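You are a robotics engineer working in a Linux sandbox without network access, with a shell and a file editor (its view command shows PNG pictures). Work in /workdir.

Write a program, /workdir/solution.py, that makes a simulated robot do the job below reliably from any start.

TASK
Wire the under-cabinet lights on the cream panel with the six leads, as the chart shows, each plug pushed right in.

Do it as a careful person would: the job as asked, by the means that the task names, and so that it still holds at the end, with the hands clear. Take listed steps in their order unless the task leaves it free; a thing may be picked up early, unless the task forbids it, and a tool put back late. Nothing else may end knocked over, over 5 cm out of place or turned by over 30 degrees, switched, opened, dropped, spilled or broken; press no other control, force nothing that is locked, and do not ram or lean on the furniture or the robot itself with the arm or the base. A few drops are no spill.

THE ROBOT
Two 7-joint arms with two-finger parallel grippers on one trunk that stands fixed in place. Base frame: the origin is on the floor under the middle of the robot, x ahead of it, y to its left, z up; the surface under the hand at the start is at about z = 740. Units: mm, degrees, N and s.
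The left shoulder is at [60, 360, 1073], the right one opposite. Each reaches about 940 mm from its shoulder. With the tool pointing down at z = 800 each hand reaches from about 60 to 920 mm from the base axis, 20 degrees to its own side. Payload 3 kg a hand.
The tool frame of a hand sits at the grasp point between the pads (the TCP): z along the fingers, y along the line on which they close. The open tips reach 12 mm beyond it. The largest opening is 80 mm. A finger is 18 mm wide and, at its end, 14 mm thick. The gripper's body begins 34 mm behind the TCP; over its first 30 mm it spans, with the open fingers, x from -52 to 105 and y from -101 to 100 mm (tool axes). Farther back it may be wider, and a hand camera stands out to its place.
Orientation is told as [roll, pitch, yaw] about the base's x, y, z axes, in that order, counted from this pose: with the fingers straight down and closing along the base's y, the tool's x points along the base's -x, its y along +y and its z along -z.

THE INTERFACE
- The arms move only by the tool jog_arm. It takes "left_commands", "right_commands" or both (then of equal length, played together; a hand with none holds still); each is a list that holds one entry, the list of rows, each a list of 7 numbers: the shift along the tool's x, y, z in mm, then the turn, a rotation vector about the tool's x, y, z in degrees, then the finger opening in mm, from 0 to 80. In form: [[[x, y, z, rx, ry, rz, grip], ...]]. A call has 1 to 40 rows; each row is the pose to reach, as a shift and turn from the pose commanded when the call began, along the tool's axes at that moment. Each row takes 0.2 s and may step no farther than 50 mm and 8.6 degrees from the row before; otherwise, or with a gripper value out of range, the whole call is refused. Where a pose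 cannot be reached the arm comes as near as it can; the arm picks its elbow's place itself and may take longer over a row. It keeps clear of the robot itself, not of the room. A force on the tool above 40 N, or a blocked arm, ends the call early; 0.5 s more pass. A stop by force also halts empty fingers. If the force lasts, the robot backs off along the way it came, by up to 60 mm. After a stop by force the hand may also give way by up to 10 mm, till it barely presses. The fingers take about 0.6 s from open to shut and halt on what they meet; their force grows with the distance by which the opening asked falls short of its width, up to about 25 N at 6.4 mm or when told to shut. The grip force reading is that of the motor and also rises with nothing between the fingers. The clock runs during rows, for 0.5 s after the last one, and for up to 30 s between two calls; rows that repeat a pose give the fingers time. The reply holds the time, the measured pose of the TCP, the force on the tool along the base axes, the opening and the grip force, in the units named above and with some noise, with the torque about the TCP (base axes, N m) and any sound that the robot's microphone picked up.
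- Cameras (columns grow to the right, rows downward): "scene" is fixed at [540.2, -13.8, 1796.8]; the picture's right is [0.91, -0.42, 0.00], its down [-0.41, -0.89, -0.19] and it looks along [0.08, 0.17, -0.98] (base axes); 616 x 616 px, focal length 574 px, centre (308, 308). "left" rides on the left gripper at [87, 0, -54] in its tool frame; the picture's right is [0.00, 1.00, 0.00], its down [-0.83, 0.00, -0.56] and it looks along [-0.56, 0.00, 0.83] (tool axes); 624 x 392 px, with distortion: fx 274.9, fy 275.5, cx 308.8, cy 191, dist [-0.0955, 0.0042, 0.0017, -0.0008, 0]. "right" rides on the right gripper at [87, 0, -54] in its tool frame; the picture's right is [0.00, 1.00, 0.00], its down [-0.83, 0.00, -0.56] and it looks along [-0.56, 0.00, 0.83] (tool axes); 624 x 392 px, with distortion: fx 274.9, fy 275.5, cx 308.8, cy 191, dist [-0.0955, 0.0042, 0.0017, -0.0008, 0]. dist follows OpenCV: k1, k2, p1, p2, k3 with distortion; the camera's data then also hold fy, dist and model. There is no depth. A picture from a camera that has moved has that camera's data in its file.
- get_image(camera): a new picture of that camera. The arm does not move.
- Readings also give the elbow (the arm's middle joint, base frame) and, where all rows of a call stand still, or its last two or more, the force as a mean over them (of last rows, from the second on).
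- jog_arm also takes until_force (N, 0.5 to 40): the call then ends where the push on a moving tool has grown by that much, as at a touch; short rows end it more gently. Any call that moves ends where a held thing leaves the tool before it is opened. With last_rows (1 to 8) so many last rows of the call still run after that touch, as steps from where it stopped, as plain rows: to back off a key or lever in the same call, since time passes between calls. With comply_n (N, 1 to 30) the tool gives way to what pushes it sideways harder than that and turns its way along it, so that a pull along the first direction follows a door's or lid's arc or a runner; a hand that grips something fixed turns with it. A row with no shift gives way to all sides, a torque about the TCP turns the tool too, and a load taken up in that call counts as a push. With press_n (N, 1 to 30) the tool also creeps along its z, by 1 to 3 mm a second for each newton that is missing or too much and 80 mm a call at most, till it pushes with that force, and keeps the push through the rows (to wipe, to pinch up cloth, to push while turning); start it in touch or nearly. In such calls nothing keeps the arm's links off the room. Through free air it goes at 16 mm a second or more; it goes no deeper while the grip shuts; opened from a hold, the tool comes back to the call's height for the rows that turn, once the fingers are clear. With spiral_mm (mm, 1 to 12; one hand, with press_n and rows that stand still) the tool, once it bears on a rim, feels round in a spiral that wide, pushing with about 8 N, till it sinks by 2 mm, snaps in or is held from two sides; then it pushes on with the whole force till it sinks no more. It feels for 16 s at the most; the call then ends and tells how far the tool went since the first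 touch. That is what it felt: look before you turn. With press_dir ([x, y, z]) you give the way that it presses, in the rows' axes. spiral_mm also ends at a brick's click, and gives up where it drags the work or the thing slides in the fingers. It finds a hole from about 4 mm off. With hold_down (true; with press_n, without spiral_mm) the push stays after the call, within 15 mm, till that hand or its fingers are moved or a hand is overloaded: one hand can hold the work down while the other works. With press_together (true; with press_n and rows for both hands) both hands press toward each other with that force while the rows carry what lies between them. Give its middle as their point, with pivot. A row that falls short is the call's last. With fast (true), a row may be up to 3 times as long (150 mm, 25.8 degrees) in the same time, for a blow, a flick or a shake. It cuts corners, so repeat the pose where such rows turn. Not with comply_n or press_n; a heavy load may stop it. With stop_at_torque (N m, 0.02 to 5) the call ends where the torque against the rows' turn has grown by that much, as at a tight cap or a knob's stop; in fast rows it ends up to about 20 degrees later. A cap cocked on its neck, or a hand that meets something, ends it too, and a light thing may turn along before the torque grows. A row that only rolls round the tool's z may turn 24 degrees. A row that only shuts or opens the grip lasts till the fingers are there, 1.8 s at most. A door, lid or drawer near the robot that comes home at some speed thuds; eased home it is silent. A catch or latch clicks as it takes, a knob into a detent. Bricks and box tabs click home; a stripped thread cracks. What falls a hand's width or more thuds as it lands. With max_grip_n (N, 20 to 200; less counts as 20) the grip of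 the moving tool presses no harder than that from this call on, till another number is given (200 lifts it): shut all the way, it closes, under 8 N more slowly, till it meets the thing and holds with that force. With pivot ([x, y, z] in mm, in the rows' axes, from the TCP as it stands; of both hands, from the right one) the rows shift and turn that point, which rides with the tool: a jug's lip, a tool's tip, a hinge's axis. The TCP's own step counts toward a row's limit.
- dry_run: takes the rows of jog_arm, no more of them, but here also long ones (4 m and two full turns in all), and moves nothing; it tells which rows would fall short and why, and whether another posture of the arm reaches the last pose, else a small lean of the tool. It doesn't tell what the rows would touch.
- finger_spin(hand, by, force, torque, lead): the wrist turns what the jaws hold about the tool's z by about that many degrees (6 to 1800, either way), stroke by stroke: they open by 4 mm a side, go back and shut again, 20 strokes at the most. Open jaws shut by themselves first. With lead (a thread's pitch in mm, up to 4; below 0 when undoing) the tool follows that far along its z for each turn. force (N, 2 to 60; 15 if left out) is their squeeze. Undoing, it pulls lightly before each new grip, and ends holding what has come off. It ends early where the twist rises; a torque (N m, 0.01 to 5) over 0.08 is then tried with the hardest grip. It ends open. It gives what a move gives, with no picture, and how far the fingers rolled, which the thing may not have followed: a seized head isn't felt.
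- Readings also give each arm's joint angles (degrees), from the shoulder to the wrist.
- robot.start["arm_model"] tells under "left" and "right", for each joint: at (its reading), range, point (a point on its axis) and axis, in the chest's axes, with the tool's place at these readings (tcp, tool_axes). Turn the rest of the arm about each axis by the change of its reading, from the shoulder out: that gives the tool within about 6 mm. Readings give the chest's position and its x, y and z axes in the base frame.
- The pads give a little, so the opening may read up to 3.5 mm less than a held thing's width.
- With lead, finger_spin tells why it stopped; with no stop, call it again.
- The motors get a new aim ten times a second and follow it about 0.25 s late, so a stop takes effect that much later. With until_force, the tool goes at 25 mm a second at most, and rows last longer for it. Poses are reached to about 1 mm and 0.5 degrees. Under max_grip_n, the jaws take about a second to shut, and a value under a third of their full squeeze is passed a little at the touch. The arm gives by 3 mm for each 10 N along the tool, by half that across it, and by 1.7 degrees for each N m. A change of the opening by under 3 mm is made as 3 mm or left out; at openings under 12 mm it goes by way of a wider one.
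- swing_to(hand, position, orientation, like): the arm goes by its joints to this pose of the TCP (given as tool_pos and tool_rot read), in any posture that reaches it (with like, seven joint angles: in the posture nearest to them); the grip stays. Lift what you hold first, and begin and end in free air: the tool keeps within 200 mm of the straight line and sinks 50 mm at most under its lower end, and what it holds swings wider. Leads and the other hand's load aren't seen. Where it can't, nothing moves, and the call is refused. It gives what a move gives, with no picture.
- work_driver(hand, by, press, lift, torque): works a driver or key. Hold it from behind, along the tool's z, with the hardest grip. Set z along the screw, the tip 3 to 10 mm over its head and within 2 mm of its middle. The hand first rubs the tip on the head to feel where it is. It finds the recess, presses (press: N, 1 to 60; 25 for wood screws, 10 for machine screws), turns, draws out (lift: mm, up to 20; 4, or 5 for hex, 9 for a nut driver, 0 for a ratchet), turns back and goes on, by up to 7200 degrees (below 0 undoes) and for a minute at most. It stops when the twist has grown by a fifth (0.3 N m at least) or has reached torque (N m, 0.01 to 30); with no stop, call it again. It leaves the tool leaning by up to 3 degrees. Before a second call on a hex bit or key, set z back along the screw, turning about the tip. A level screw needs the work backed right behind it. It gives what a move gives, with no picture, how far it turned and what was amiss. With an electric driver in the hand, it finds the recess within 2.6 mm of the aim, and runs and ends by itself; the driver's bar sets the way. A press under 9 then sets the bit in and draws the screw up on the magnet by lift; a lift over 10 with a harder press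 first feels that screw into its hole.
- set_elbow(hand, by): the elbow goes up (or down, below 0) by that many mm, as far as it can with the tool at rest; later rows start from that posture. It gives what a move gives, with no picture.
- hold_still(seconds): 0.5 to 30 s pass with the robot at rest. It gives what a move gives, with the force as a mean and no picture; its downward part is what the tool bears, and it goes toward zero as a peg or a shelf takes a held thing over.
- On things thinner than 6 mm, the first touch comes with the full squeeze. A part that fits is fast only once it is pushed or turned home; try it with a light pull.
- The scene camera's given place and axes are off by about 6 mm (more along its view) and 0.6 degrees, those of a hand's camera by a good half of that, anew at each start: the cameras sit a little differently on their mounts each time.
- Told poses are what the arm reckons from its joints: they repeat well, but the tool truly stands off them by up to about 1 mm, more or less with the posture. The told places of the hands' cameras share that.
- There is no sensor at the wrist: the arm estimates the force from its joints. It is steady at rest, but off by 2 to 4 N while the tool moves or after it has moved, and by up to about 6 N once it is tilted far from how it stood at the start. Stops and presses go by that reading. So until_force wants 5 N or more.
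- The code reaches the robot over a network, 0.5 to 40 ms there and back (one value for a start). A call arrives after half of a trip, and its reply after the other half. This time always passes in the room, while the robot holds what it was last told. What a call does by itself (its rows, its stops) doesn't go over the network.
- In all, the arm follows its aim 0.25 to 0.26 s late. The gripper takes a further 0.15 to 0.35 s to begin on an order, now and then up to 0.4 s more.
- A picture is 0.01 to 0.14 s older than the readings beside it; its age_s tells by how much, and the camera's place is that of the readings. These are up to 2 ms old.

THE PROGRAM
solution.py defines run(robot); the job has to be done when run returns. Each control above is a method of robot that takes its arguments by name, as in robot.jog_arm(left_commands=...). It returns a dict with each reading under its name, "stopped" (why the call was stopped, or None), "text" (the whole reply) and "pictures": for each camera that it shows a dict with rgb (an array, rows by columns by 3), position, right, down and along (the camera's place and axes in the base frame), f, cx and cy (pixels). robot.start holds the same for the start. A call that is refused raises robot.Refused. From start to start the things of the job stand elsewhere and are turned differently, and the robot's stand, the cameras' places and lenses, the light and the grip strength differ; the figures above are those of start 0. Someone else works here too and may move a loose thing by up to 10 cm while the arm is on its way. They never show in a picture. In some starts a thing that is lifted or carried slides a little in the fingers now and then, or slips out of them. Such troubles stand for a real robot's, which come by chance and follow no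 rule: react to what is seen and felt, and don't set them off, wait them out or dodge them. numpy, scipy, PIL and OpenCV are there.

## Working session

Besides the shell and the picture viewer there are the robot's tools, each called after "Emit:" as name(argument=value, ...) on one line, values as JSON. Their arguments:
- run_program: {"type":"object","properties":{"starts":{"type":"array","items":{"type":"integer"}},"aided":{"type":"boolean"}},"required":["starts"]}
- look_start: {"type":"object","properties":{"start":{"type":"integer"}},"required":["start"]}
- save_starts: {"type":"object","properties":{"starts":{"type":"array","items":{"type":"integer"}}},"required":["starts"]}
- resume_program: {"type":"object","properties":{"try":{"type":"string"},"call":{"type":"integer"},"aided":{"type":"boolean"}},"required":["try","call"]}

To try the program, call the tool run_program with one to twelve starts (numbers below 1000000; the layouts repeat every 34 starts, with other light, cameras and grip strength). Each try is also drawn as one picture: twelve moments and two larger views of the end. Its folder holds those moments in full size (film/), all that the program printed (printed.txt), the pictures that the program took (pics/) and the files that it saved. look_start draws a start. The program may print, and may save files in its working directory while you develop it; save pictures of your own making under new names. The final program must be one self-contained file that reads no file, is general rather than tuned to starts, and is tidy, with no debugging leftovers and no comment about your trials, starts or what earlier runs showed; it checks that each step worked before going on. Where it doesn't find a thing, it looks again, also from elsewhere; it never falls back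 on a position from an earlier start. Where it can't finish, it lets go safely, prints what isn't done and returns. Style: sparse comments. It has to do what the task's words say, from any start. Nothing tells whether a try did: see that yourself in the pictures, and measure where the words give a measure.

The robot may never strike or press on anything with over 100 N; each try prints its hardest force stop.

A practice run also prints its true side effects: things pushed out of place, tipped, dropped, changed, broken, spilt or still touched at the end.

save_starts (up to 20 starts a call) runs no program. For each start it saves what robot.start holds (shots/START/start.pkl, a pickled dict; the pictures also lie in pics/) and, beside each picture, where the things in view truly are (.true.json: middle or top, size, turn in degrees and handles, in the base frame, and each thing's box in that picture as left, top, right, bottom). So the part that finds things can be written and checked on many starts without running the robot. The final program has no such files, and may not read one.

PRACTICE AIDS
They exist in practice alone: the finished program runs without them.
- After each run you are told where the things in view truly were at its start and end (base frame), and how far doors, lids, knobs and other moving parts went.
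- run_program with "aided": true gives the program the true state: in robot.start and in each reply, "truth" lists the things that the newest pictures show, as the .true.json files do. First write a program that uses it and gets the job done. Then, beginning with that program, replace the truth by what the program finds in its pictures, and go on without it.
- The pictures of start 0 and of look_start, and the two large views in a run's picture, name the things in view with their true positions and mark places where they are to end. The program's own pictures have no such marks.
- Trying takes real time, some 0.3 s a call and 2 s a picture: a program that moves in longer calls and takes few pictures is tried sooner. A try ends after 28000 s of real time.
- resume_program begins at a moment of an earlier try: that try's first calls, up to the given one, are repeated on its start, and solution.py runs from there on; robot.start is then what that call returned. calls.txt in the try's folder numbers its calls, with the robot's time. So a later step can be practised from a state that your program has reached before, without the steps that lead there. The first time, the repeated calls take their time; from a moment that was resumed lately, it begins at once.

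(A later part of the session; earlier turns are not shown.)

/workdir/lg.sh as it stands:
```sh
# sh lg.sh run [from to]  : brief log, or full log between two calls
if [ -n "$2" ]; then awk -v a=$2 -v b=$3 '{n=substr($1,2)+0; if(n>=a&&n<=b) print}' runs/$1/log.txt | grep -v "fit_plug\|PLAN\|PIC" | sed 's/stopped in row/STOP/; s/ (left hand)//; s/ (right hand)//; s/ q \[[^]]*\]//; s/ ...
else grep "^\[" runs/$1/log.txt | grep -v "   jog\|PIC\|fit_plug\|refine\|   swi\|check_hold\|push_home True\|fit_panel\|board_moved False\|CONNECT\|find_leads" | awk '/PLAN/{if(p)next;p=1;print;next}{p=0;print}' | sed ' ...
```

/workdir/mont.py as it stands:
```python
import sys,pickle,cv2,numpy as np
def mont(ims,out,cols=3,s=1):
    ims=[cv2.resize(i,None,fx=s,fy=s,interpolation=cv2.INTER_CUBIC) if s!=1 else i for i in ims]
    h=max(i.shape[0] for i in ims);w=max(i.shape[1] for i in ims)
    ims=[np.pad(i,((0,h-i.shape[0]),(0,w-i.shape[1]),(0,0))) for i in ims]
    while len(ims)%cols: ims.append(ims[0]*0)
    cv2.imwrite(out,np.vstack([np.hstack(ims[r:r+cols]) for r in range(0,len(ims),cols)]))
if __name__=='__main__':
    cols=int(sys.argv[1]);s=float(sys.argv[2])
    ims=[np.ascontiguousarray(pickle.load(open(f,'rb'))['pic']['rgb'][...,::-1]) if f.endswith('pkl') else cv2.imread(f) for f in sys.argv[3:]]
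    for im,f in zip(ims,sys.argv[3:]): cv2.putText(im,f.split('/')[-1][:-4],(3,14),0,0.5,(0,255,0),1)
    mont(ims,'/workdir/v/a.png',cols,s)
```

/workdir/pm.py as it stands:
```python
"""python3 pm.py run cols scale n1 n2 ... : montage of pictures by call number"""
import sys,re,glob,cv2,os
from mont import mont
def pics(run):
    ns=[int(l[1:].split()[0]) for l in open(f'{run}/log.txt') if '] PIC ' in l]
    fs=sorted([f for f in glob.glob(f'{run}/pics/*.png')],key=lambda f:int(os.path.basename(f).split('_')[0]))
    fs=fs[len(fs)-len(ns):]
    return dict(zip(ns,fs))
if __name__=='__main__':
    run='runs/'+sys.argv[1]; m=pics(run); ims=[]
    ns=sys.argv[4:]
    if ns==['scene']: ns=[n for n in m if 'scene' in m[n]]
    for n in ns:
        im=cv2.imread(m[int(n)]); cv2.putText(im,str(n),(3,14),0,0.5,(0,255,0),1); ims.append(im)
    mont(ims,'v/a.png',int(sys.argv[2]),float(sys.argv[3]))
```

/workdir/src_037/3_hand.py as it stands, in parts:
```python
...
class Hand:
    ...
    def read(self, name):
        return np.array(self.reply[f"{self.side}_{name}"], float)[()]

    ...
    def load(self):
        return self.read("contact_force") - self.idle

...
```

Emit:
run_program(starts=[121,122,123,124,125,126], aided=true)

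```text
start 121: the program ran to its end; ended at 457 s after 338 calls; force stops 0; side effects: lights lead white5 a on the floor; lights lead white5 b on the floor; picture: runs/038_start121/film.png
truly, at the start (base frame, mm): red supply lead middle [570.0, 345.0, 749.0]; red supply plug middle [570.0, 511.0, 754.0], turned -75.0 degrees; red supply plug middle [570.0, 179.0, 754.0], turned -52.0 degrees; red supply lead middle [622.0, 345.0, 749.0]; red supply plug middle [622.0, 511.0, 754.0], turned -75.0 degrees; red supply plug middle [622.0, 179.0, 754.0], turned -53.0 degrees; grey sensor lead middle [674.0, 345.0, 749.0]; grey sensor plug middle [674.0, 513.0, 754.0], turned -79.0 degrees; grey sensor plug middle [674.0, 177.0, 754.0], turned -57.0 degrees; white lamp lead middle [570.0, -85.0, 749.0]; white lamp plug middle [570.0, 80.0, 754.0], turned -71.0 degrees; white lamp plug middle [570.0, -250.0, 754.0], turned -59.0 degrees; white lamp lead middle [622.0, -85.0, 749.0]; white lamp plug middle [622.0, 80.0, 754.0], turned -71.0 degrees; white lamp plug middle [622.0, -250.0, 754.0], turned -59.0 degrees; white lamp lead middle [674.0, -85.0, 749.0]
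truly, at the end (base frame, mm): red supply plug middle [570.0, 179.0, 754.0], turned -13.0 degrees; red supply lead middle [622.0, 345.0, 749.0]; red supply plug middle [622.0, 180.0, 754.0], turned 151.0 degrees; grey sensor lead middle [674.0, 345.0, 749.0]; grey sensor plug middle [674.0, 513.0, 754.0], turned -101.0 degrees; grey sensor plug middle [674.0, 177.0, 754.0], turned -79.0 degrees; white lamp lead middle [570.0, -85.0, 749.0]; white lamp plug middle [570.0, 80.0, 754.0], turned -19.0 degrees; white lamp plug middle [570.0, -251.0, 754.0], turned -77.0 degrees; white lamp lead middle [622.0, -85.0, 749.0]; white lamp plug middle [621.0, 81.0, 754.0], turned -18.0 degrees; white lamp plug middle [622.0, -251.0, 754.0], turned -2.0 degrees; white lamp lead middle [448.0, 355.0, 7.0]; white lamp plug middle [361.0, 482.0, 8.0], turned -46.0 degrees; light kit board middle [710.0, 130.0, 747.0], turned -90.0 degrees; cabinet light panel middle [785.0, 130.0, 762.0], turned -90.0 degrees
SPLITTER C: dropped
SPLITTER C: a white plug was not found
SPLITTER C: a white plug was not found
SPLITTER C: a white plug was not found
SPLITTER C: the plug did not go in
FAILED: lost

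start 122: the program ran to its end; ended at 1359 s after 983 calls; force stops 0; side effects: none; picture: runs/038_start122/film.png
truly, at the start (base frame, mm): red supply lead middle [570.0, 345.0, 749.0]; red supply plug middle [570.0, 511.0, 754.0], turned -75.0 degrees; red supply plug middle [570.0, 179.0, 754.0], turned -52.0 degrees; red supply lead middle [622.0, 345.0, 749.0]; red supply plug middle [622.0, 511.0, 754.0], turned -75.0 degrees; red supply plug middle [622.0, 179.0, 754.0], turned -53.0 degrees; grey sensor lead middle [674.0, 345.0, 749.0]; grey sensor plug middle [674.0, 513.0, 754.0], turned -79.0 degrees; grey sensor plug middle [674.0, 177.0, 754.0], turned -57.0 degrees; white lamp lead middle [570.0, -85.0, 749.0]; white lamp plug middle [570.0, 80.0, 754.0], turned -71.0 degrees; white lamp plug middle [570.0, -250.0, 754.0], turned -59.0 degrees; white lamp lead middle [622.0, -85.0, 749.0]; white lamp plug middle [622.0, 80.0, 754.0], turned -71.0 degrees; white lamp plug middle [622.0, -250.0, 754.0], turned -59.0 degrees; white lamp lead middle [674.0, -85.0, 749.0]
truly, at the end (base frame, mm): red supply lead middle [835.0, 341.0, 875.0]; red supply plug middle [817.0, 400.0, 790.0], turned -59.0 degrees; red supply plug middle [817.0, 308.0, 790.0], turned -179.0 degrees; red supply lead middle [829.0, 155.0, 828.0]; red supply plug middle [818.0, 135.0, 790.0], turned -1.0 degrees; red supply plug middle [818.0, 222.0, 790.0], turned -104.0 degrees; grey sensor lead middle [781.0, 370.0, 801.0]; grey sensor plug middle [773.0, 471.0, 764.0], turned -156.0 degrees; grey sensor plug middle [747.0, 400.0, 788.0], turned 119.0 degrees; white lamp lead middle [777.0, 52.0, 846.0]; white lamp plug middle [818.0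, 95.0, 791.0], turned -88.0 degrees; white lamp plug middle [748.0, 112.0, 791.0], turned 89.0 degrees; white lamp lead middle [837.0, -14.0, 870.0]; white lamp plug middle [818.0, 55.0, 791.0], turned -89.0 degrees; white lamp plug middle [817.0, -55.0, 791.0], turned -90.0 degrees; white lamp lead middle [794.0, -28.0, 821.0]
SPLITTER C: dropped
SPLITTER C: a white plug was not found
SPLITTER C: a white plug was not found
SPLITTER C: a white plug was not found
SPLITTER B: the plug did not go in
SPLITTER B: the fingers closed to 10.9 mm
SENSOR: dropped
DIMMER SENSE: a grey plug was not found
DIMMER SENSE: a grey plug was not found
DIMMER SENSE: a grey plug was not found
FAILED: lost

start 123: the program ran to its end; ended at 1215 s after 802 calls; force stops 0; side effects: none; picture: runs/038_start123/film.png
truly, at the start (base frame, mm): red supply lead middle [570.0, 395.0, 749.0]; red supply plug middle [570.0, 561.0, 754.0], turned -75.0 degrees; red supply plug middle [570.0, 229.0, 754.0], turned -52.0 degrees; red supply lead middle [622.0, 395.0, 749.0]; red supply plug middle [622.0, 561.0, 754.0], turned -75.0 degrees; red supply plug middle [622.0, 229.0, 754.0], turned -53.0 degrees; grey sensor lead middle [674.0, 395.0, 749.0]; grey sensor plug middle [674.0, 563.0, 754.0], turned -79.0 degrees; grey sensor plug middle [674.0, 227.0, 754.0], turned -57.0 degrees; white lamp lead middle [570.0, -35.0, 749.0]; white lamp plug middle [570.0, 130.0, 754.0], turned -71.0 degrees; white lamp plug middle [570.0, -200.0, 754.0], turned -59.0 degrees; white lamp lead middle [622.0, -35.0, 749.0]; white lamp plug middle [622.0, 130.0, 754.0], turned -71.0 degrees; white lamp plug middle [622.0, -200.0, 754.0], turned -59.0 degrees; white lamp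 lead middle [674.0, -35.0, 749.0]
truly, at the end (base frame, mm): red supply lead middle [635.0, 269.0, 883.0]; red supply plug middle [629.0, 329.0, 796.0], turned -129.0 degrees; red supply plug middle [639.0, 237.0, 796.0], turned -84.0 degrees; red supply lead middle [672.0, 85.0, 831.0]; red supply plug middle [658.0, 65.0, 796.0], turned 4.0 degrees; red supply plug middle [648.0, 152.0, 796.0], turned -99.0 degrees; grey sensor lead middle [510.0, 294.0, 749.0]; grey sensor plug middle [496.0, 459.0, 754.0], turned -83.0 degrees; grey sensor plug middle [559.0, 141.0, 754.0], turned -4.0 degrees; white lamp lead middle [594.0, 133.0, 817.0]; white lamp plug middle [662.0, 27.0, 797.0], turned -83.0 degrees; white lamp plug middle [520.0, 259.0, 752.0], turned 27.0 degrees; white lamp lead middle [687.0, -83.0, 881.0]; white lamp plug middle [666.0, -14.0, 797.0], turned -84.0 degrees; white lamp plug middle [676.0, -124.0, 798.0], turned -83.0 degrees; white lamp lead middle [664.0, -140.0, 879.0]
SPLITTER C: the plug is no longer where it was
BAR: the plug is no longer where it was
DRIVER OUT: dropped
DRIVER OUT: the plug is no longer where it was
DRIVER OUT: the plug has shifted between the fingers
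DRIVER OUT: the plug is no longer where it was
SENSOR: the board has been moved
SENSOR: the fingers met something on the way down
SENSOR: the left hand was stopped on its way
FAILED SENSOR

start 124: the program ran to its end; ended at 327 s after 280 calls; force stops 0; side effects: none; picture: runs/038_start124/film.png
truly, at the start (base frame, mm): red supply lead middle [570.0, 345.0, 749.0]; red supply plug middle [570.0, 511.0, 754.0], turned -75.0 degrees; red supply plug middle [570.0, 179.0, 754.0], turned -52.0 degrees; red supply lead middle [622.0, 345.0, 749.0]; red supply plug middle [622.0, 511.0, 754.0], turned -75.0 degrees; red supply plug middle [622.0, 179.0, 754.0], turned -53.0 degrees; grey sensor lead middle [674.0, 345.0, 749.0]; grey sensor plug middle [674.0, 513.0, 754.0], turned -79.0 degrees; grey sensor plug middle [674.0, 177.0, 754.0], turned -57.0 degrees; white lamp lead middle [570.0, -85.0, 749.0]; white lamp plug middle [570.0, 80.0, 754.0], turned -71.0 degrees; white lamp plug middle [570.0, -250.0, 754.0], turned -59.0 degrees; white lamp lead middle [622.0, -85.0, 749.0]; white lamp plug middle [622.0, 80.0, 754.0], turned -71.0 degrees; white lamp plug middle [622.0, -250.0, 754.0], turned -59.0 degrees; white lamp lead middle [674.0, -85.0, 749.0]
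truly, at the end (base frame, mm): red supply lead middle [570.0, 345.0, 749.0]; red supply plug middle [570.0, 511.0, 754.0], turned -175.0 degrees; red supply plug middle [570.0, 179.0, 754.0], turned -14.0 degrees; red supply lead middle [622.0, 345.0, 749.0]; red supply plug middle [622.0, 511.0, 754.0], turned -174.0 degrees; red supply plug middle [622.0, 179.0, 754.0], turned -15.0 degrees; grey sensor lead middle [674.0, 345.0, 749.0]; grey sensor plug middle [674.0, 513.0, 754.0], turned -72.0 degrees; grey sensor plug middle [674.0, 177.0, 754.0], turned -18.0 degrees; white lamp lead middle [570.0, -85.0, 749.0]; white lamp plug middle [570.0, 80.0, 754.0], turned -12.0 degrees; white lamp plug middle [570.0, -250.0, 754.0], turned -21.0 degrees; white lamp lead middle [745.0, -12.0, 772.0]; white lamp plug middle [818.0, 124.0, 790.0], turned -69.0 degrees; white lamp plug middle [658.0, -148.0, 753.0], turned 138.0 degrees; white lamp lead middle [759.0, -89.0, 800.0]
SPLITTER B: dropped
SPLITTER B: a white plug was not found
SPLITTER B: the plug is no longer where it was
SPLITTER B: a white plug was not found
SPLITTER B: a white plug was not found
SPLITTER B: the lead has caught on something
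FAILED: lost

start 125: the program ran to its end; ended at 1425 s after 1005 calls; force stops 0; side effects: none; picture: runs/038_start125/film.png
truly, at the start (base frame, mm): red supply lead middle [570.0, 345.0, 749.0]; red supply plug middle [570.0, 511.0, 754.0], turned -75.0 degrees; red supply plug middle [570.0, 179.0, 754.0], turned -52.0 degrees; red supply lead middle [622.0, 345.0, 749.0]; red supply plug middle [622.0, 511.0, 754.0], turned -75.0 degrees; red supply plug middle [622.0, 179.0, 754.0], turned -53.0 degrees; grey sensor lead middle [674.0, 345.0, 749.0]; grey sensor plug middle [674.0, 513.0, 754.0], turned -79.0 degrees; grey sensor plug middle [674.0, 177.0, 754.0], turned -57.0 degrees; white lamp lead middle [570.0, -85.0, 749.0]; white lamp plug middle [570.0, 80.0, 754.0], turned -71.0 degrees; white lamp plug middle [570.0, -250.0, 754.0], turned -59.0 degrees; white lamp lead middle [622.0, -85.0, 749.0]; white lamp plug middle [622.0, 80.0, 754.0], turned -71.0 degrees; white lamp plug middle [622.0, -250.0, 754.0], turned -59.0 degrees; white lamp lead middle [674.0, -85.0, 749.0]
truly, at the end (base frame, mm): red supply lead middle [833.0, 339.0, 875.0]; red supply plug middle [815.0, 399.0, 790.0], turned -59.0 degrees; red supply plug middle [815.0, 307.0, 791.0], turned 180.0 degrees; red supply lead middle [823.0, 160.0, 814.0]; red supply plug middle [815.0, 134.0, 790.0], turned -1.0 degrees; red supply plug middle [815.0, 221.0, 790.0], turned -105.0 degrees; grey sensor lead middle [769.0, 325.0, 873.0]; grey sensor plug middle [745.0, 399.0, 788.0], turned -119.0 degrees; grey sensor plug middle [815.0, 264.0, 788.0], turned -90.0 degrees; white lamp lead middle [772.0, 50.0, 842.0]; white lamp plug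 middle [815.0, 94.0, 791.0], turned -89.0 degrees; white lamp plug middle [745.0, 111.0, 791.0], turned 88.0 degrees; white lamp lead middle [830.0, -14.0, 874.0]; white lamp plug middle [815.0, 54.0, 791.0], turned -88.0 degrees; white lamp plug middle [813.0, -56.0, 791.0], turned -91.0 degrees; white lamp lead middle [796.0, -84.0, 861.0]
SPLITTER C: the plug is no longer where it was
SPLITTER C: dropped
SPLITTER C: a white plug was not found
SPLITTER C: a white plug was not found
SPLITTER C: a white plug was not found
SPLITTER IN: the plug is no longer where it was
SENSOR: dropped
SENSOR: a grey plug was not found
SENSOR: the plug has shifted between the fingers

start 126: the program ran to its end; ended at 704 s after 534 calls; force stops 0; side effects: none; picture: runs/038_start126/film.png
truly, at the start (base frame, mm): red supply lead middle [570.0, 345.0, 749.0]; red supply plug middle [570.0, 511.0, 754.0], turned -75.0 degrees; red supply plug middle [570.0, 179.0, 754.0], turned -52.0 degrees; red supply lead middle [622.0, 345.0, 749.0]; red supply plug middle [622.0, 511.0, 754.0], turned -75.0 degrees; red supply plug middle [622.0, 179.0, 754.0], turned -53.0 degrees; grey sensor lead middle [674.0, 345.0, 749.0]; grey sensor plug middle [674.0, 513.0, 754.0], turned -79.0 degrees; grey sensor plug middle [674.0, 177.0, 754.0], turned -57.0 degrees; white lamp lead middle [570.0, -85.0, 749.0]; white lamp plug middle [570.0, 80.0, 754.0], turned -71.0 degrees; white lamp plug middle [570.0, -250.0, 754.0], turned -59.0 degrees; white lamp lead middle [622.0, -85.0, 749.0]; white lamp plug middle [622.0, 80.0, 754.0], turned -71.0 degrees; white lamp plug middle [622.0, -250.0, 754.0], turned -59.0 degrees; white lamp lead middle [674.0,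 -85.0, 749.0]
truly, at the end (base frame, mm): red supply lead middle [570.0, 345.0, 749.0]; red supply plug middle [570.0, 511.0, 754.0], turned -106.0 degrees; red supply plug middle [570.0, 179.0, 754.0], turned 131.0 degrees; red supply lead middle [707.0, 148.0, 780.0]; red supply plug middle [775.0, 138.0, 774.0], turned -128.0 degrees; red supply plug middle [602.0, 111.0, 754.0], turned 12.0 degrees; grey sensor lead middle [674.0, 345.0, 749.0]; grey sensor plug middle [674.0, 513.0, 754.0], turned -175.0 degrees; grey sensor plug middle [674.0, 176.0, 754.0], turned 8.0 degrees; white lamp lead middle [779.0, 61.0, 861.0]; white lamp plug middle [816.0, 94.0, 791.0], turned -90.0 degrees; white lamp plug middle [746.0, 111.0, 791.0], turned 89.0 degrees; white lamp lead middle [824.0, -14.0, 875.0]; white lamp plug middle [816.0, 54.0, 791.0], turned -89.0 degrees; white lamp plug middle [814.0, -56.0, 791.0], turned -91.0 degrees; white lamp lead middle [790.0, -71.0, 869.0]
SPLITTER IN: dropped
SPLITTER IN: a red plug was not found
SPLITTER IN: a red plug was not found
SPLITTER IN: a red plug was not found
FAILED: lost
```

```bash
cd /workdir && grep -n "board_moved True\|TROUBLE\|TOW\|CONNECT\|drag" runs/038_start123/log.txt | cut -c1-150; for r in 03[5-7]_start*; do :; done; grep -l "board_moved True" runs/*/log.txt; grep -h "board_moved True" runs/*/log.txt | cut -c1-100
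```

```text
48:[40 63s] ==== CONNECT SPLITTER C
75:[47 72s] TROUBLE the plug is no longer where it was
151:[93 144s] ==== CONNECT SPLITTER B
214:[129 196s] ==== CONNECT BRASS PUCK
313:[191 287s] ==== CONNECT BLACK PUCK
400:[247 366s] ==== CONNECT SPLITTER A
475:[299 448s] ==== CONNECT BAR
495:[306 457s] TROUBLE the plug is no longer where it was
622:[385 578s] ==== CONNECT SPLITTER IN
705:[434 663s] ==== CONNECT DIMMER OUT
782:[471 717s] ==== CONNECT DRIVER OUT
825:[490 743s] TROUBLE dropped
886:[510 770s] TROUBLE the plug is no longer where it was
914:[522 787s] drag [917.1 435.1 749.7] yaw 86.1 el -3.6 roll 13.4 (0.0)
915:[522 787s] TOW [917.1 435.1 749.7] yaw 86.1 el -3.6 roll 13.4 None
963:[547 850s] TOWED [575.4 128.9 754.6] yaw -102.0 el 0.0 roll -0.0
996:[560 865s] TROUBLE the plug has shifted between the fingers
1032:[577 888s] TROUBLE the plug is no longer where it was
1133:[638 979s] ==== CONNECT DIMMER IN
1206:[678 1039s] ==== CONNECT SENSOR
1214:[685 1045s] board_moved True [698.3  62.  779. ] 14.00 (1.8)
1215:[685 1045s] TROUBLE the board has been moved
1243:[701 1071s] drag [578.3 103.7 752.2] yaw 94.4 el 0.0 roll 90.0 (0.1)
1269:[711 1085s] drag [578.4 103.6 752.2] yaw 94.8 el -0.0 roll 90.0 (0.1)
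1299:[722 1100s] drag [578.2 103.9 752.2] yaw 95.2 el -0.0 roll 90.0 (0.1)
1329:[733 1117s] drag [573.1 122.2 752.2] yaw 95.9 el 0.0 roll 90.0 (0.1)
1355:[744 1134s] drag [564.3 152.5 752.2] yaw 97.5 el -0.0 roll 90.0 (0.1)
1375:[755 1151s] drag [554.5 183.6 754.4] yaw 95.0 el -8.8 roll 87.9 (0.1)
1396:[765 1164s] TROUBLE the fingers met something on the way down
1432:[781 1189s] drag [546.5 197.2 752.2] yaw 106.9 el -0.0 roll 90.0 (0.1)
1467:[795 1210s] TROUBLE the left hand was stopped on its way
1474:[801 1215s] board_moved True [653.7  64.9 779. ] 6.25 (1.7)
runs/036_start115/log.txt
runs/036_start119/log.txt
runs/037_start123/log.txt
runs/037_start126/log.txt
runs/038_start123/log.txt
[275 367s] board_moved True [805.9 136.1 779. ] -0.56 (1.5)
[285 385s] board_moved True [811.9 136.1 779. ] -1.81 (0.2)
[489 695s] board_moved True [799.9 142.5 779. ] 2.50 (1.5)
[494 702s] board_moved True [810.1 134.7 779. ] 1.00 (0.2)
[500 708s] board_moved True [811.9 142.7 779. ] 0.25 (1.5)
[512 722s] board_moved True [810.  132.7 779. ] -0.00 (1.3)
[516 729s] board_moved True [812.  142.7 779. ] 0.25 (0.2)
[522 734s] board_moved True [810.  130.7 779. ] 0.25 (1.4)
[526 741s] board_moved True [812.  142.7 779. ] 0.25 (0.2)
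[532 749s] board_moved True [810.  132.7 779. ] 0.25 (1.4)
[536 756s] board_moved True [812.  142.7 779. ] 0.25 (0.1)
[542 763s] board_moved True [810.  130.7 779. ] 0.50 (1.1)
[561 790s] board_moved True [808.  134.7 779. ] 0.75 (1.5)
[703 1051s] board_moved True [762.5 180.8 779. ] 6.50 (1.7)
[141 222s] board_moved True [647.6 111.5 779. ] -17.25 (1.7)
[795 1124s] board_moved True [614.3  20.9 779. ] -14.00 (1.8)
[1179 1719s] board_moved True [582.5  98.4 779. ] -11.25 (1.8)
[685 1045s] board_moved True [698.3  62.  779. ] 14.00 (1.8)
[801 1215s] board_moved True [653.7  64.9 779. ] 6.25 (1.7)
```

```bash
cd /workdir && sed -n 1150,1216p runs/038_start123/log.txt | cut -c1-200 | sed 's/ q \[.*\]//' ; python3 - <<'E'
import pickle, numpy as np
ev = pickle.load(open("/workdir/runs/038_start123/ev.pkl", "rb"))
print([e[1] for e in ev if e[0]=="pic" and e[2]=="scene" and e[1]>600])
E
```

```text
[643 983s] refine white [649.8 139.2 751.9] yaw 126.1 el 0.0 roll 90.0 q 1.09 (0.1)
[643 983s] fit_plug [640, 642] grey [673.3 228.7 754.4] yaw -90.3 el -1.4 roll 0.2 q 1.16 (0.0)
[643 983s] fit_plug [640, 642] grey [673.5 228.6 753.9] yaw -90.9 el 0.0 roll -0.0 q 1.14 (0.0)
[643 983s] refine grey [673.5 228.6 753.9] yaw -90.9 el 0.0 roll -0.0 q 1.14 (0.1)
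[643 983s] fit_plug [640, 642] grey [674.4 228.3 752.9] yaw -88.6 el -2.6 roll 106.5 q 0.56 (0.0)
[643 983s] fit_plug [640, 642] grey [675.3 227.9 751.9] yaw -88.3 el -0.0 roll 90.0 q 0.63 (0.0)
[643 983s] refine grey [675.3 227.9 751.9] yaw -88.3 el -0.0 roll 90.0 q 0.63 (0.1)
[643 983s] locate left [643.2 255.4 751.9] yaw 176.1 el 0.0 roll 90.0 (1.0)
[643 983s] PLAN 7.9 Grasp(angle=50, back=21, skew=-12, flip=False) seat [3.6]
[644 987s]    jog l 8  [651.3, 252.5, 808.9] [0.0, 40.2, -15.7] F [4.5, 1.5, 3.5] o 33.3   
[645 987s] PIC left
[645 987s] fit_plug [640, 642, 645] red [642.9 255.5 753.7] yaw 176.7 el -6.9 roll 91.5 q 1.20 (0.1)
[645 987s] fit_plug [640, 642, 645] red [643.1 255.5 751.9] yaw 176.4 el 0.0 roll 90.0 q 0.82 (0.1)
[645 987s] refine red [643.1 255.5 751.9] yaw 176.4 el 0.0 roll 90.0 q 0.82 (0.1)
[646 989s]    jog l 4  [650.9, 253.1, 779.2] [0.0, 40.1, -15.7] F [2.4, 0.2, 2.9] o 30.3   
[647 990s]    jog l 5 {'until_force': 10} [650.9, 253.0, 764.4] [0.0, 40.1, -15.7] F [3.5, 2.2, 3.1] o 30.3   
[648 992s]    jog l 2  [650.9, 253.2, 764.7] [-0.2, 39.7, -15.9] F [3.3, 2.1, 2.4] o 15.3   
[649 993s]    jog l 4  [650.9, 253.2, 803.9] [0.1, 39.9, -15.7] F [3.3, 1.0, 3.0] o 15.3   
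[649 993s] INSERT DIMMER IN lean 180 2.0
[650 993s] PIC left
[650 993s] fit_plug [650] red [641.1 255.7 789.9] yaw 163.8 el -0.9 roll 89.9 q 1.11 (0.0)
[650 993s] check_hold [-1.9  0.  15.1] ang 50.3 -> [ 1.9  0.  -0.3] (0.0)
[651 998s]    jog l 16  [690.6, 358.6, 877.4] [0.4, -50.5, -0.6] F [2.3, 1.9, 0.0] o 15.3   
[652 998s] PIC scene
[652 998s] board_moved False [812. 188. 779.] 0.00 (0.2)
[653 1001s]    jog l 8  [802.6, 358.1, 878.1] [0.3, -50.4, -0.6] F [0.7, 0.7, -0.5] o 15.3   
[654 1001s] PIC left
[655 1002s]    jog l 4  [802.3, 357.8, 841.8] [-0.2, -50.6, -0.2] F [1.6, 0.3, -0.1] o 15.3   
[656 1002s] PIC left
[656 1002s] fit_panel [814.6 184.8 779.2] -0.37 [3.25, 3.22, 0.35, -0.11, -0.09, 0.3] 2 ['DIMMER IN', 'DIMMER SENSE'] (0.2)
[657 1004s]    jog l 4  [801.6, 357.7, 819.9] [-0.2, -50.6, -0.2] F [0.3, 0.2, -0.4] o 15.3   
[658 1006s]    jog l 14 {'until_force': 7} [801.9, 357.8, 808.2] [-0.2, -50.6, -0.2] F [2.2, -0.1, -0.7] o 15.3 stopped in row 12 (left hand): the force on the tool c
[659 1013s]    jog l 5 {'press_n': 15, 'spiral_mm': 4} [803.1, 358.8, 807.4] [-1.3, -50.5, 1.3] F [-0.3, 3.0, -1.4] o 15.0 stopped in row 5 (left hand): it sank and b
[660 1014s]    jog l 3  [803.2, 358.4, 807.4] [0.2, -50.2, -0.7] F [1.2, 2.0, -1.8] o 15.0   
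[661 1016s]    jog l 4  [803.0, 358.5, 807.3] [0.0, -50.6, -0.5] F [1.5, 0.2, 6.3] o 15.0   
[662 1017s]    jog l 4  [802.7, 358.6, 807.0] [-0.2, -51.0, -0.4] F [1.8, -0.9, 13.4] o 15.0   
[663 1018s]    jog l 4  [802.7, 358.6, 805.8] [0.0, -51.3, -0.5] F [1.8, -1.9, 18.9] o 15.0   
[664 1020s]    jog l 4  [802.7, 358.6, 802.6] [0.1, -51.2, -0.6] F [3.7, -1.7, 16.8] o 15.0  snap 
[665 1020s]    jog l 1  [802.8, 358.6, 802.5] [0.1, -51.1, -0.6] F [0.1, -0.9, -2.1] o 15.0   
[665 1020s] push_home True off [1.  0.4 0.2] (0.1)
[666 1022s]    jog l 2  [802.8, 358.6, 802.4] [0.1, -51.1, -0.6] F [0.2, -0.3, -2.6] o 26.2   
[667 1024s]    jog l 7  [812.3, 359.2, 827.2] [0.0, -50.4, -0.5] F [0.0, 1.7, 0.8] o 26.2   
[668 1025s]    jog l 3  [812.3, 358.9, 826.2] [0.0, -50.4, -0.5] F [-0.8, 1.8, -1.5] o 8.2   
[669 1027s]    jog l 9 {'until_force': 8} [812.4, 358.7, 819.1] [0.0, -50.4, -0.5] F [1.4, -0.4, 0.2] o 8.2 stopped in row 9 (left hand): the force on the tool change
[670 1028s]    jog l 4  [812.3, 358.4, 818.9] [0.0, -50.6, -0.5] F [0.6, 0.3, 7.3] o 8.2   
[671 1030s]    jog l 4  [812.0, 358.2, 818.7] [-0.2, -51.0, -0.3] F [2.2, 0.1, 14.6] o 8.2   
[672 1031s]    jog l 4  [811.9, 358.1, 818.6] [-0.1, -51.2, -0.3] F [3.5, 1.4, 21.8] o 8.2   
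[673 1032s]    jog l 3  [812.0, 358.0, 818.5] [-0.2, -51.4, -0.3] F [3.0, 1.6, 27.4] o 8.2   
[674 1033s]    jog l 3  [812.7, 358.1, 818.4] [-0.2, -51.6, -0.3] F [2.7, 1.3, 30.5] o 7.8   
[674 1033s] HEIGHT [ 0.5 -0.4 -1.4] [ 2.7  1.3 30.5] 7.8 snap
[675 1036s]    jog l 8  [812.6, 358.4, 820.8] [-0.1, -51.6, -0.7] F [0.8, 0.5, -0.7] o 8.2   
[676 1037s]    jog l 2  [812.7, 358.4, 821.0] [-0.7, -52.0, -0.3] F [0.6, 1.2, -1.7] o 22.1   
[676 1037s] press True (0.1)
[677 1038s]    jog l 3  [785.6, 359.1, 842.1] [-0.7, -52.0, -0.3] F [0.5, 2.2, -1.6] o 22.1   
[678 1039s]    jog l 3  [786.1, 357.7, 946.1] [-0.5, -51.7, -0.2] F [3.8, 1.4, -12.8] o 22.4   
[678 1039s] DONE DIMMER IN lean/side/z [-0.2 -0.4  0.4] real 2051
[678 1039s] ==== CONNECT SENSOR
[679 1040s]    jog l 2  [785.8, 357.6, 991.2] [-0.5, -51.9, -0.1] F [0.4, -0.1, -12.1] o 22.1   
[680 1043s]    jog l 8  [618.9, 203.0, 1000.9] [0.1, -0.3, 0.1] F [2.7, 6.0, -7.6] o 22.8   
[681 1044s]    jog l 3  [627.5, 191.3, 933.3] [-0.3, -6.7, -12.1] F [1.1, 4.3, -1.5] o 30.3   
[682 1044s] PIC left
[683 1045s]    jog l 4  [704.0, 267.3, 911.4] [0.4, 6.2, -12.3] F [2.8, 0.1, 0.9] o 29.6   
[684 1045s] PIC left
[685 1045s] PIC scene
[685 1045s] board_moved True [698.3  62.  779. ] 14.00 (1.8)
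[685 1045s] TROUBLE the board has been moved
[686 1048s]    jog l 2  [703.7, 267.3, 911.3] [0.4, 6.1, -12.3] F [1.4, 0.5, 2.3] o 29.6   
[604, 613, 643, 652, 685, 690, 696, 706, 717, 728, 739, 750, 761, 770, 776, 787, 801]
```

```bash
cd /workdir && cat > snag.py <<'E'
import glob,re,sys
for f in sorted(glob.glob('runs/0[23]*/log.txt')):
    L=open(f).read().splitlines(); sock=''; ins=''
    for i,l in enumerate(L):
        if 'CONNECT' in l: sock=l.split('CONNECT')[1]
        if 'INSERT' in l: ins=l.split('INSERT')[1]
        m=re.match(r'\[(\d+) \d+s\]\s+(jog|swi) (\w) \d+ (\{.*\})? ?\[([^\]]*)\] \[([^\]]*)\] F \[([^\]]*)\] o (\S+)',l)
        if m:
            p=[float(x) for x in m[5].split(',')]; F=[float(x) for x in m[7].split(',')]
            if p[2]>850 and (F[2]<-6.5 or (F[0]**2+F[1]**2)**.5>8): print(f.split('/')[1],m[1],sock,'|',ins,p,F,m[8])
E
python3 snag.py | cut -c1-170 | head -70; python3 pm.py 038_start123 2 1.0 654 656 682 684 685
```

```text
038_start123 678  DIMMER IN |  DIMMER IN lean 180 2.0 [786.1, 357.7, 946.1] [3.8, 1.4, -12.8] 22.4
038_start123 679  SENSOR |  DIMMER IN lean 180 2.0 [785.8, 357.6, 991.2] [0.4, -0.1, -12.1] 22.1
038_start123 680  SENSOR |  DIMMER IN lean 180 2.0 [618.9, 203.0, 1000.9] [2.7, 6.0, -7.6] 22.8
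038_start124 236  SPLITTER B |  SPLITTER B lean 90 2.0 [706.8, 0.7, 1131.2] [3.5, -0.9, -10.2] 11.1
```

View /workdir/v/a.png

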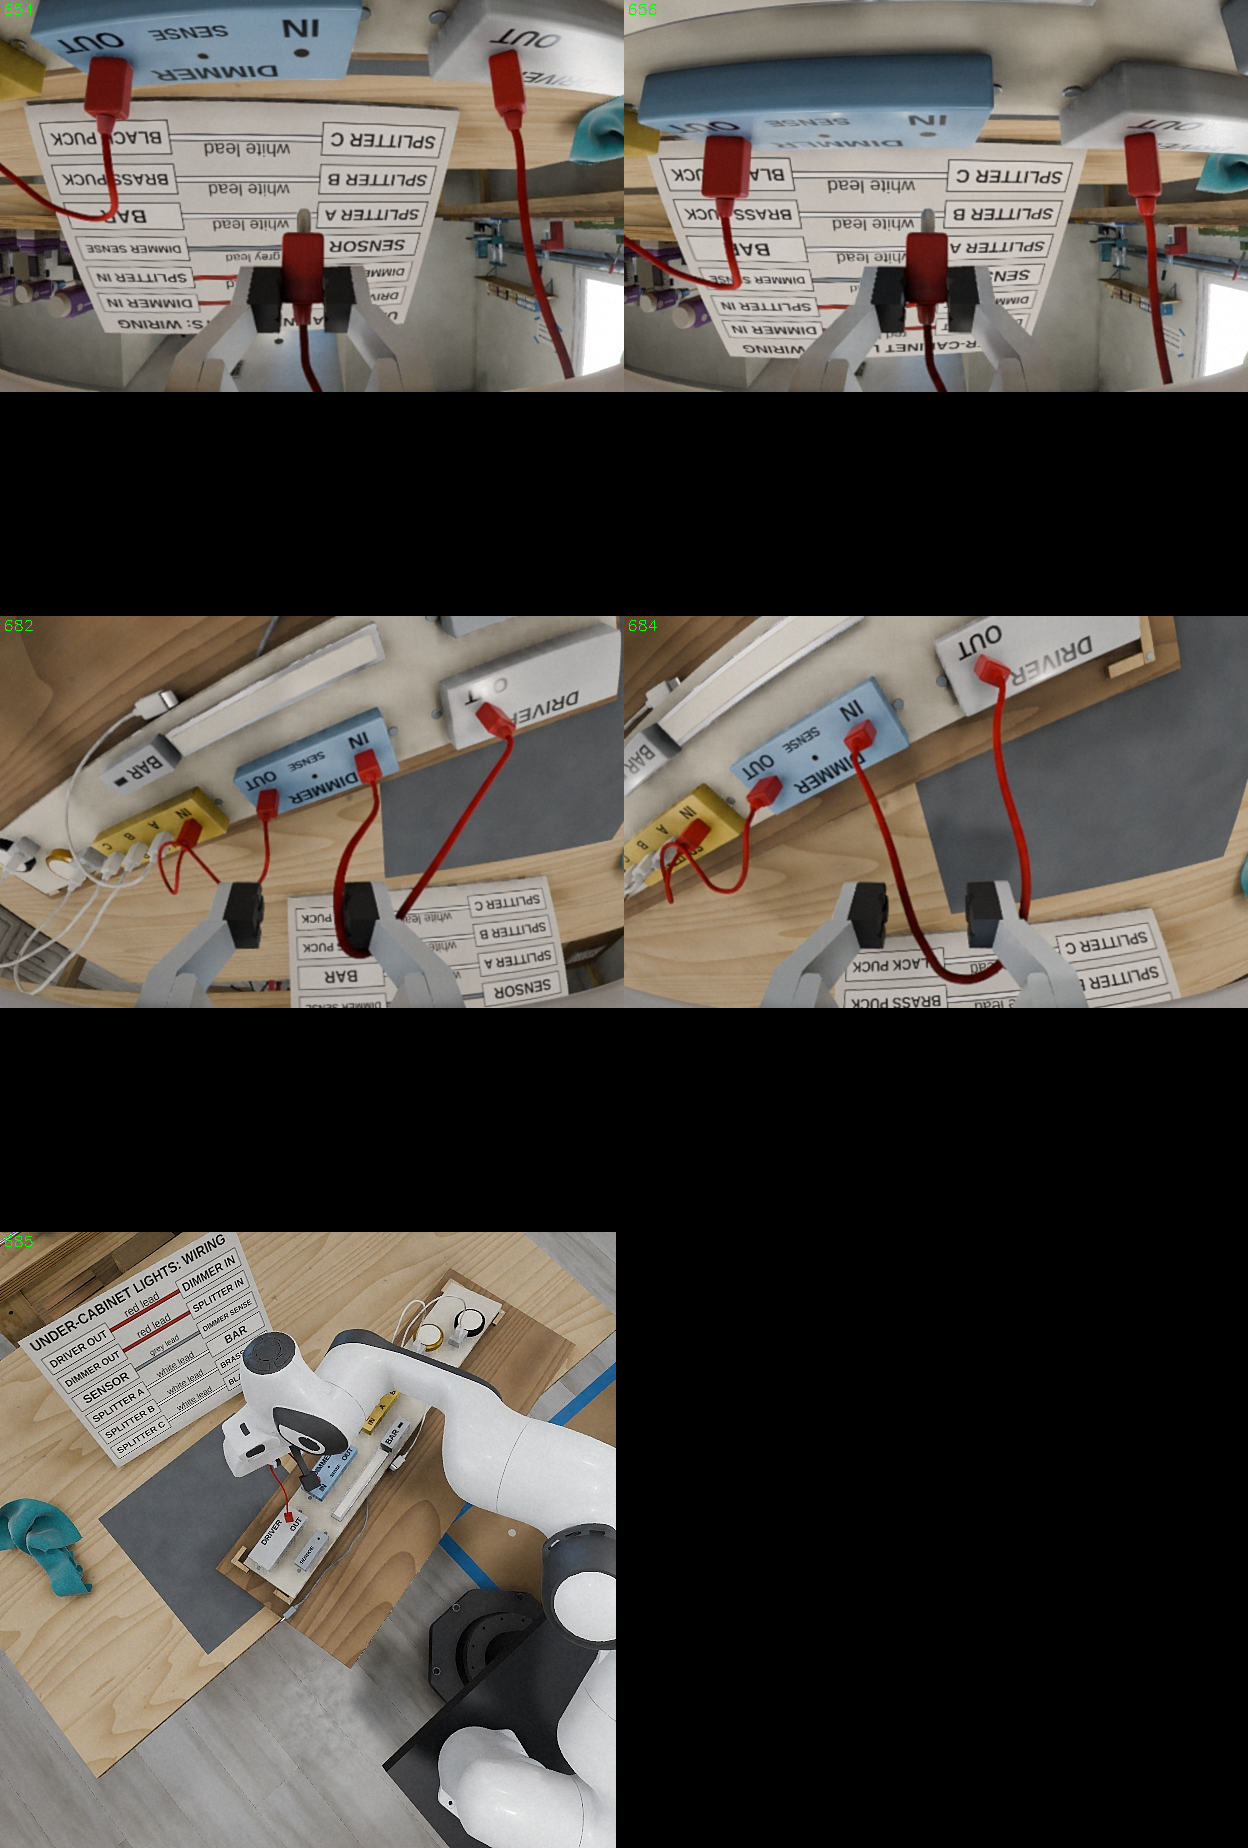

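```bash
cd /workdir && grep -h INSERT runs/02[89]*/log.txt runs/03[0-5]*/log.txt | sed 's/.*INSERT //; s/ [0-9.]*$//' | awk '{l=$NF; $NF=""; if (l>=135 && l<=225) c[$0]++; t[$0]++} END{for(k in t) print k, c[k]+0, t[k]}'; sh lg.sh 038_start121 50 200 | grep -v "refine\|board_moved False\|swi \|fit_" | cut -c1-150 | awk '/TOW|TROUBLE|DROP|INSERT|locate|plan_move|drag/ || f{print} /TOW /{f=1} /TOWED/{f=0}' | head -70
```

```text
DIMMER IN lean  27 27
BRASS PUCK lean  1 36
SENSOR lean  0 26
SPLITTER A lean  0 31
DRIVER OUT lean  0 27
BLACK PUCK lean  2 34
SPLITTER B lean  0 33
BAR lean  2 33
SPLITTER C lean  1 39
DIMMER OUT lean  28 29
DIMMER SENSE lean  26 26
SPLITTER IN lean  31 32
[65 91s] locate left [673.4 80.9 753.4] yaw 89.7 el 0.0 roll -0.0 (0.8)
[65 91s] plan_move 36.2 [673.8 63. 753.4] yaw 90.0 el 0.0 roll -0.0 Grasp(angle=90, back=15, skew=0, flip=False) (0.1)
[71 101s] INSERT SPLITTER C lean 90 11.3
[77 109s] DROP 0.79 [788.6 23.1 877.6]
[78 109s] TROUBLE dropped
[113 142s] TROUBLE a white plug was not found
[118 147s] TOW [788.6 23.1 753.4] yaw 89.8 el 0.0 roll -0.0 None
[119 148s] jog l 1 [429.8, 429.6, 999.6] [0.2, 0.1, 0.4] F [1.4, 0.1, 1.2] o 30.0 
[121 152s] jog r 4 [669.7, -269.1, 930.8] [0.0, -7.1, 12.5] F [1.1, -0.7, 0.5] o 29.5 
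[123 154s] jog r 4 [706.2, -168.4, 910.7] [-0.1, 6.0, 12.7] F [0.2, -0.4, -0.8] o 29.5 
[125 154s] locate right [ 696.4 -217.8 751.5] yaw -114.6 el 0.0 roll 90.0 (0.6)
[125 154s] plan_move inf None None (0.1)
[126 157s] jog r 10 [696.2, -217.9, 784.4] [0.0, -0.1, 12.8] F [1.2, -0.5, 0.7] o 0.0 
[127 160s] jog r 16 {'until_force': 6} [696.4, -217.9, 770.3] [0.0, -0.1, 12.8] F [0.4, 0.3, 0.3] o 0.0 STOP 13: the force on the tool changed by as m
[128 161s] jog r 3 {'press_n': 7} [696.6, -217.9, 770.3] [0.0, -0.1, 12.8] F [-3.4, -0.6, 8.3] o 0.0 
[129 164s] jog r 12 {'press_n': 7} [666.5, -241.2, 770.3] [0.0, -0.4, 12.9] F [2.9, 1.6, 6.5] o 0.0 
[130 165s] jog r 4 [665.2, -242.4, 914.6] [-0.1, -0.1, 12.8] F [0.6, -0.7, 0.5] o 0.0 
[130 165s] drag [ 664.9 -242.5 751.5] yaw -114.6 el 0.0 roll 90.0 (0.1)
[130 165s] TOWED [ 664.9 -242.5 751.5] yaw -114.6 el 0.0 roll 90.0
[173 209s] TROUBLE a white plug was not found
```

```bash
cd /workdir && ls -d runs/*117*; sh lg.sh 037_start123 668 704 | grep -v "refine\|fit_\|HEIGHT" | cut -c1-130; echo; sh lg.sh 038_start121 174 338 | grep "TOW\|TROUBLE\|DROP\|INSERT\|locate\|plan_move\|drag" | cut -c1-130
```

```text
runs/034_start117
runs/035_start117
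runs/036_start117
[668 987s] jog l 2 [661.7, 223.7, 910.4] [0.3, 6.0, -17.2] F [2.4, 1.0, 0.7] o 29.9 
[669 988s] jog l 1 [662.1, 223.5, 920.3] [0.3, 6.0, -17.2] F [1.8, 0.4, -0.4] o 29.9 
[670 989s] jog l 2 [662.3, 223.3, 969.9] [0.2, 5.9, -17.2] F [0.5, 1.9, 1.8] o 29.9 
[671 992s] jog l 8 [429.8, 429.2, 999.4] [-0.1, 0.0, 0.0] F [2.2, 0.6, 0.2] o 29.9 
[672 992s] board_moved False [812. 188. 779.] 0.00 (0.2)
[672 992s] TOW [734.4 459.9 753.6] yaw 119.0 el 0.0 roll -0.0 None
[673 995s] swi l 0 {'hand': 'left', 'position': [620.0, 200.0, 1000.0], 'orientation': [0, 0, 0], 'like': [15.935936245916782, 8.9
[674 996s] jog l 4 [648.8, 269.1, 930.3] [-0.2, -6.9, -13.2] F [1.3, -0.4, 0.6] o 29.9 
[676 997s] jog l 4 [684.7, 167.4, 910.4] [-0.1, 5.9, -13.2] F [1.4, 2.2, 1.1] o 29.9 
[678 997s] board_moved False [812. 188. 779.] 0.00 (0.3)
[678 997s] locate left [675.1 216. 753.6] yaw -122.1 el 0.0 roll -0.0 (0.8)
[678 997s] plan_move 23.3 [591.2 149.3 753.6] yaw -99.0 el 0.0 roll -0.0 Grasp(angle=55, back=15, skew=0, flip=False) (0.2)
[679 1002s] jog l 14 [676.7, 218.6, 810.0] [0.1, 35.1, 57.8] F [2.6, -0.5, 3.2] o 29.9 
[681 1003s] jog l 4 [675.4, 218.3, 779.3] [0.1, 35.1, 57.8] F [1.8, 2.0, 1.1] o 23.1 
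[682 1005s] jog l 5 {'until_force': 10} [675.7, 218.3, 764.4] [0.1, 35.1, 57.8] F [2.1, -0.6, 2.5] o 23.1 
[683 1006s] jog l 2 [675.7, 218.4, 764.5] [0.1, 35.1, 57.8] F [1.8, -0.4, 2.5] o 11.2 
[684 1007s] jog l 4 [675.2, 218.2, 804.8] [0.1, 35.1, 57.8] F [0.2, 1.8, 1.8] o 11.2 
[685 1012s] jog l 20 {'until_force': 15} [596.8, 277.2, 819.0] [-0.1, 34.9, 63.0] F [1.3, -0.7, 2.6] o 11.2 
[686 1016s] jog l 20 {'until_force': 15} [519.4, 335.9, 832.8] [0.0, 34.7, 68.6] F [1.9, 1.3, 1.8] o 11.2 
[687 1021s] jog l 20 {'until_force': 15} [441.7, 395.2, 846.7] [-0.3, 34.9, 74.1] F [6.1, 2.4, 1.6] o 11.2 
[688 1026s] jog l 20 {'until_force': 15} [362.8, 453.6, 861.0] [-0.3, 34.7, 79.8] F [-1.2, 1.3, 1.5] o 11.2 
[689 1030s] jog l 20 {'until_force': 15} [379.5, 384.4, 863.1] [-0.2, 34.7, 80.7] F [0.4, 1.2, 1.9] o 11.2 
[690 1034s] jog l 20 {'until_force': 15} [412.9, 291.7, 863.1] [-0.2, 34.7, 80.7] F [0.8, 1.5, 3.4] o 11.2 
[691 1036s] jog l 4 {'until_force': 15} [419.7, 273.7, 862.8] [-0.2, 34.7, 80.7] F [2.8, 0.6, 0.9] o 11.2 
[692 1038s] jog l 9 [591.6, 151.2, 798.4] [-0.2, 34.7, 80.7] F [1.2, 1.1, 1.7] o 11.2 
[693 1039s] jog l 2 [591.8, 151.5, 794.7] [0.1, 35.1, 80.9] F [2.3, 0.7, 1.8] o 11.2 
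[694 1042s] jog l 11 {'until_force': 9} [591.6, 152.2, 767.1] [-0.3, 35.0, 80.8] F [0.2, 1.8, 1.1] o 11.2 STOP 11: the force on th
[695 1044s] jog l 2 [591.6, 152.2, 767.1] [-0.3, 35.0, 80.8] F [0.3, 1.6, 0.9] o 23.5 
[696 1045s] jog l 4 [591.1, 152.8, 918.3] [-0.2, 34.9, 80.9] F [1.8, 0.5, 1.4] o 23.5 
[696 1045s] TOWED [591.2 149.3 753.6] yaw -99.0 el 0.0 roll -0.0
[698 1046s] jog l 1 [591.1, 152.6, 920.3] [-0.3, 35.0, 80.8] F [1.3, 1.1, 2.0] o 23.5 
[699 1050s] jog l 13 [596.8, 498.5, 929.9] [-0.3, -7.1, 9.8] F [-0.1, -0.4, 1.5] o 30.3 
[701 1051s] jog l 4 [668.9, 418.6, 910.0] [0.2, 5.9, 9.6] F [2.0, 0.5, 2.3] o 30.3 
[703 1051s] board_moved True [762.5 180.8 779. ] 6.50 (1.7)
[703 1051s] TROUBLE the board has been moved
[704 1054s] jog l 2 [668.8, 418.7, 910.3] [0.2, 5.8, 9.6] F [2.9, -0.3, 1.5] o 30.3 

[207 240s] TROUBLE a white plug was not found
[212 245s] TOW [788.6 23.1 753.4] yaw 89.8 el 0.0 roll -0.0 None
[219 251s] locate right [ 672.7 -237.2 751.5] yaw -119.2 el 0.0 roll 90.0 (1.0)
[219 251s] plan_move 2.7 [ 672.8 -209.1 751.5] yaw -84.0 el 0.0 roll 90.0 Grasp(angle=90, back=15, skew=0, flip=False) (0.0)
[239 307s] TOWED [ 672.8 -209.1 751.5] yaw -84.0 el 0.0 roll 90.0
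[248 317s] locate left [654.3 88.7 751.4] yaw -7.1 el 0.0 roll 90.0 (0.8)
[255 331s] INSERT SPLITTER C lean 180 5.3
[296 406s] TROUBLE the plug did not go in
[338 457s] TROUBLE a white plug was not found
```

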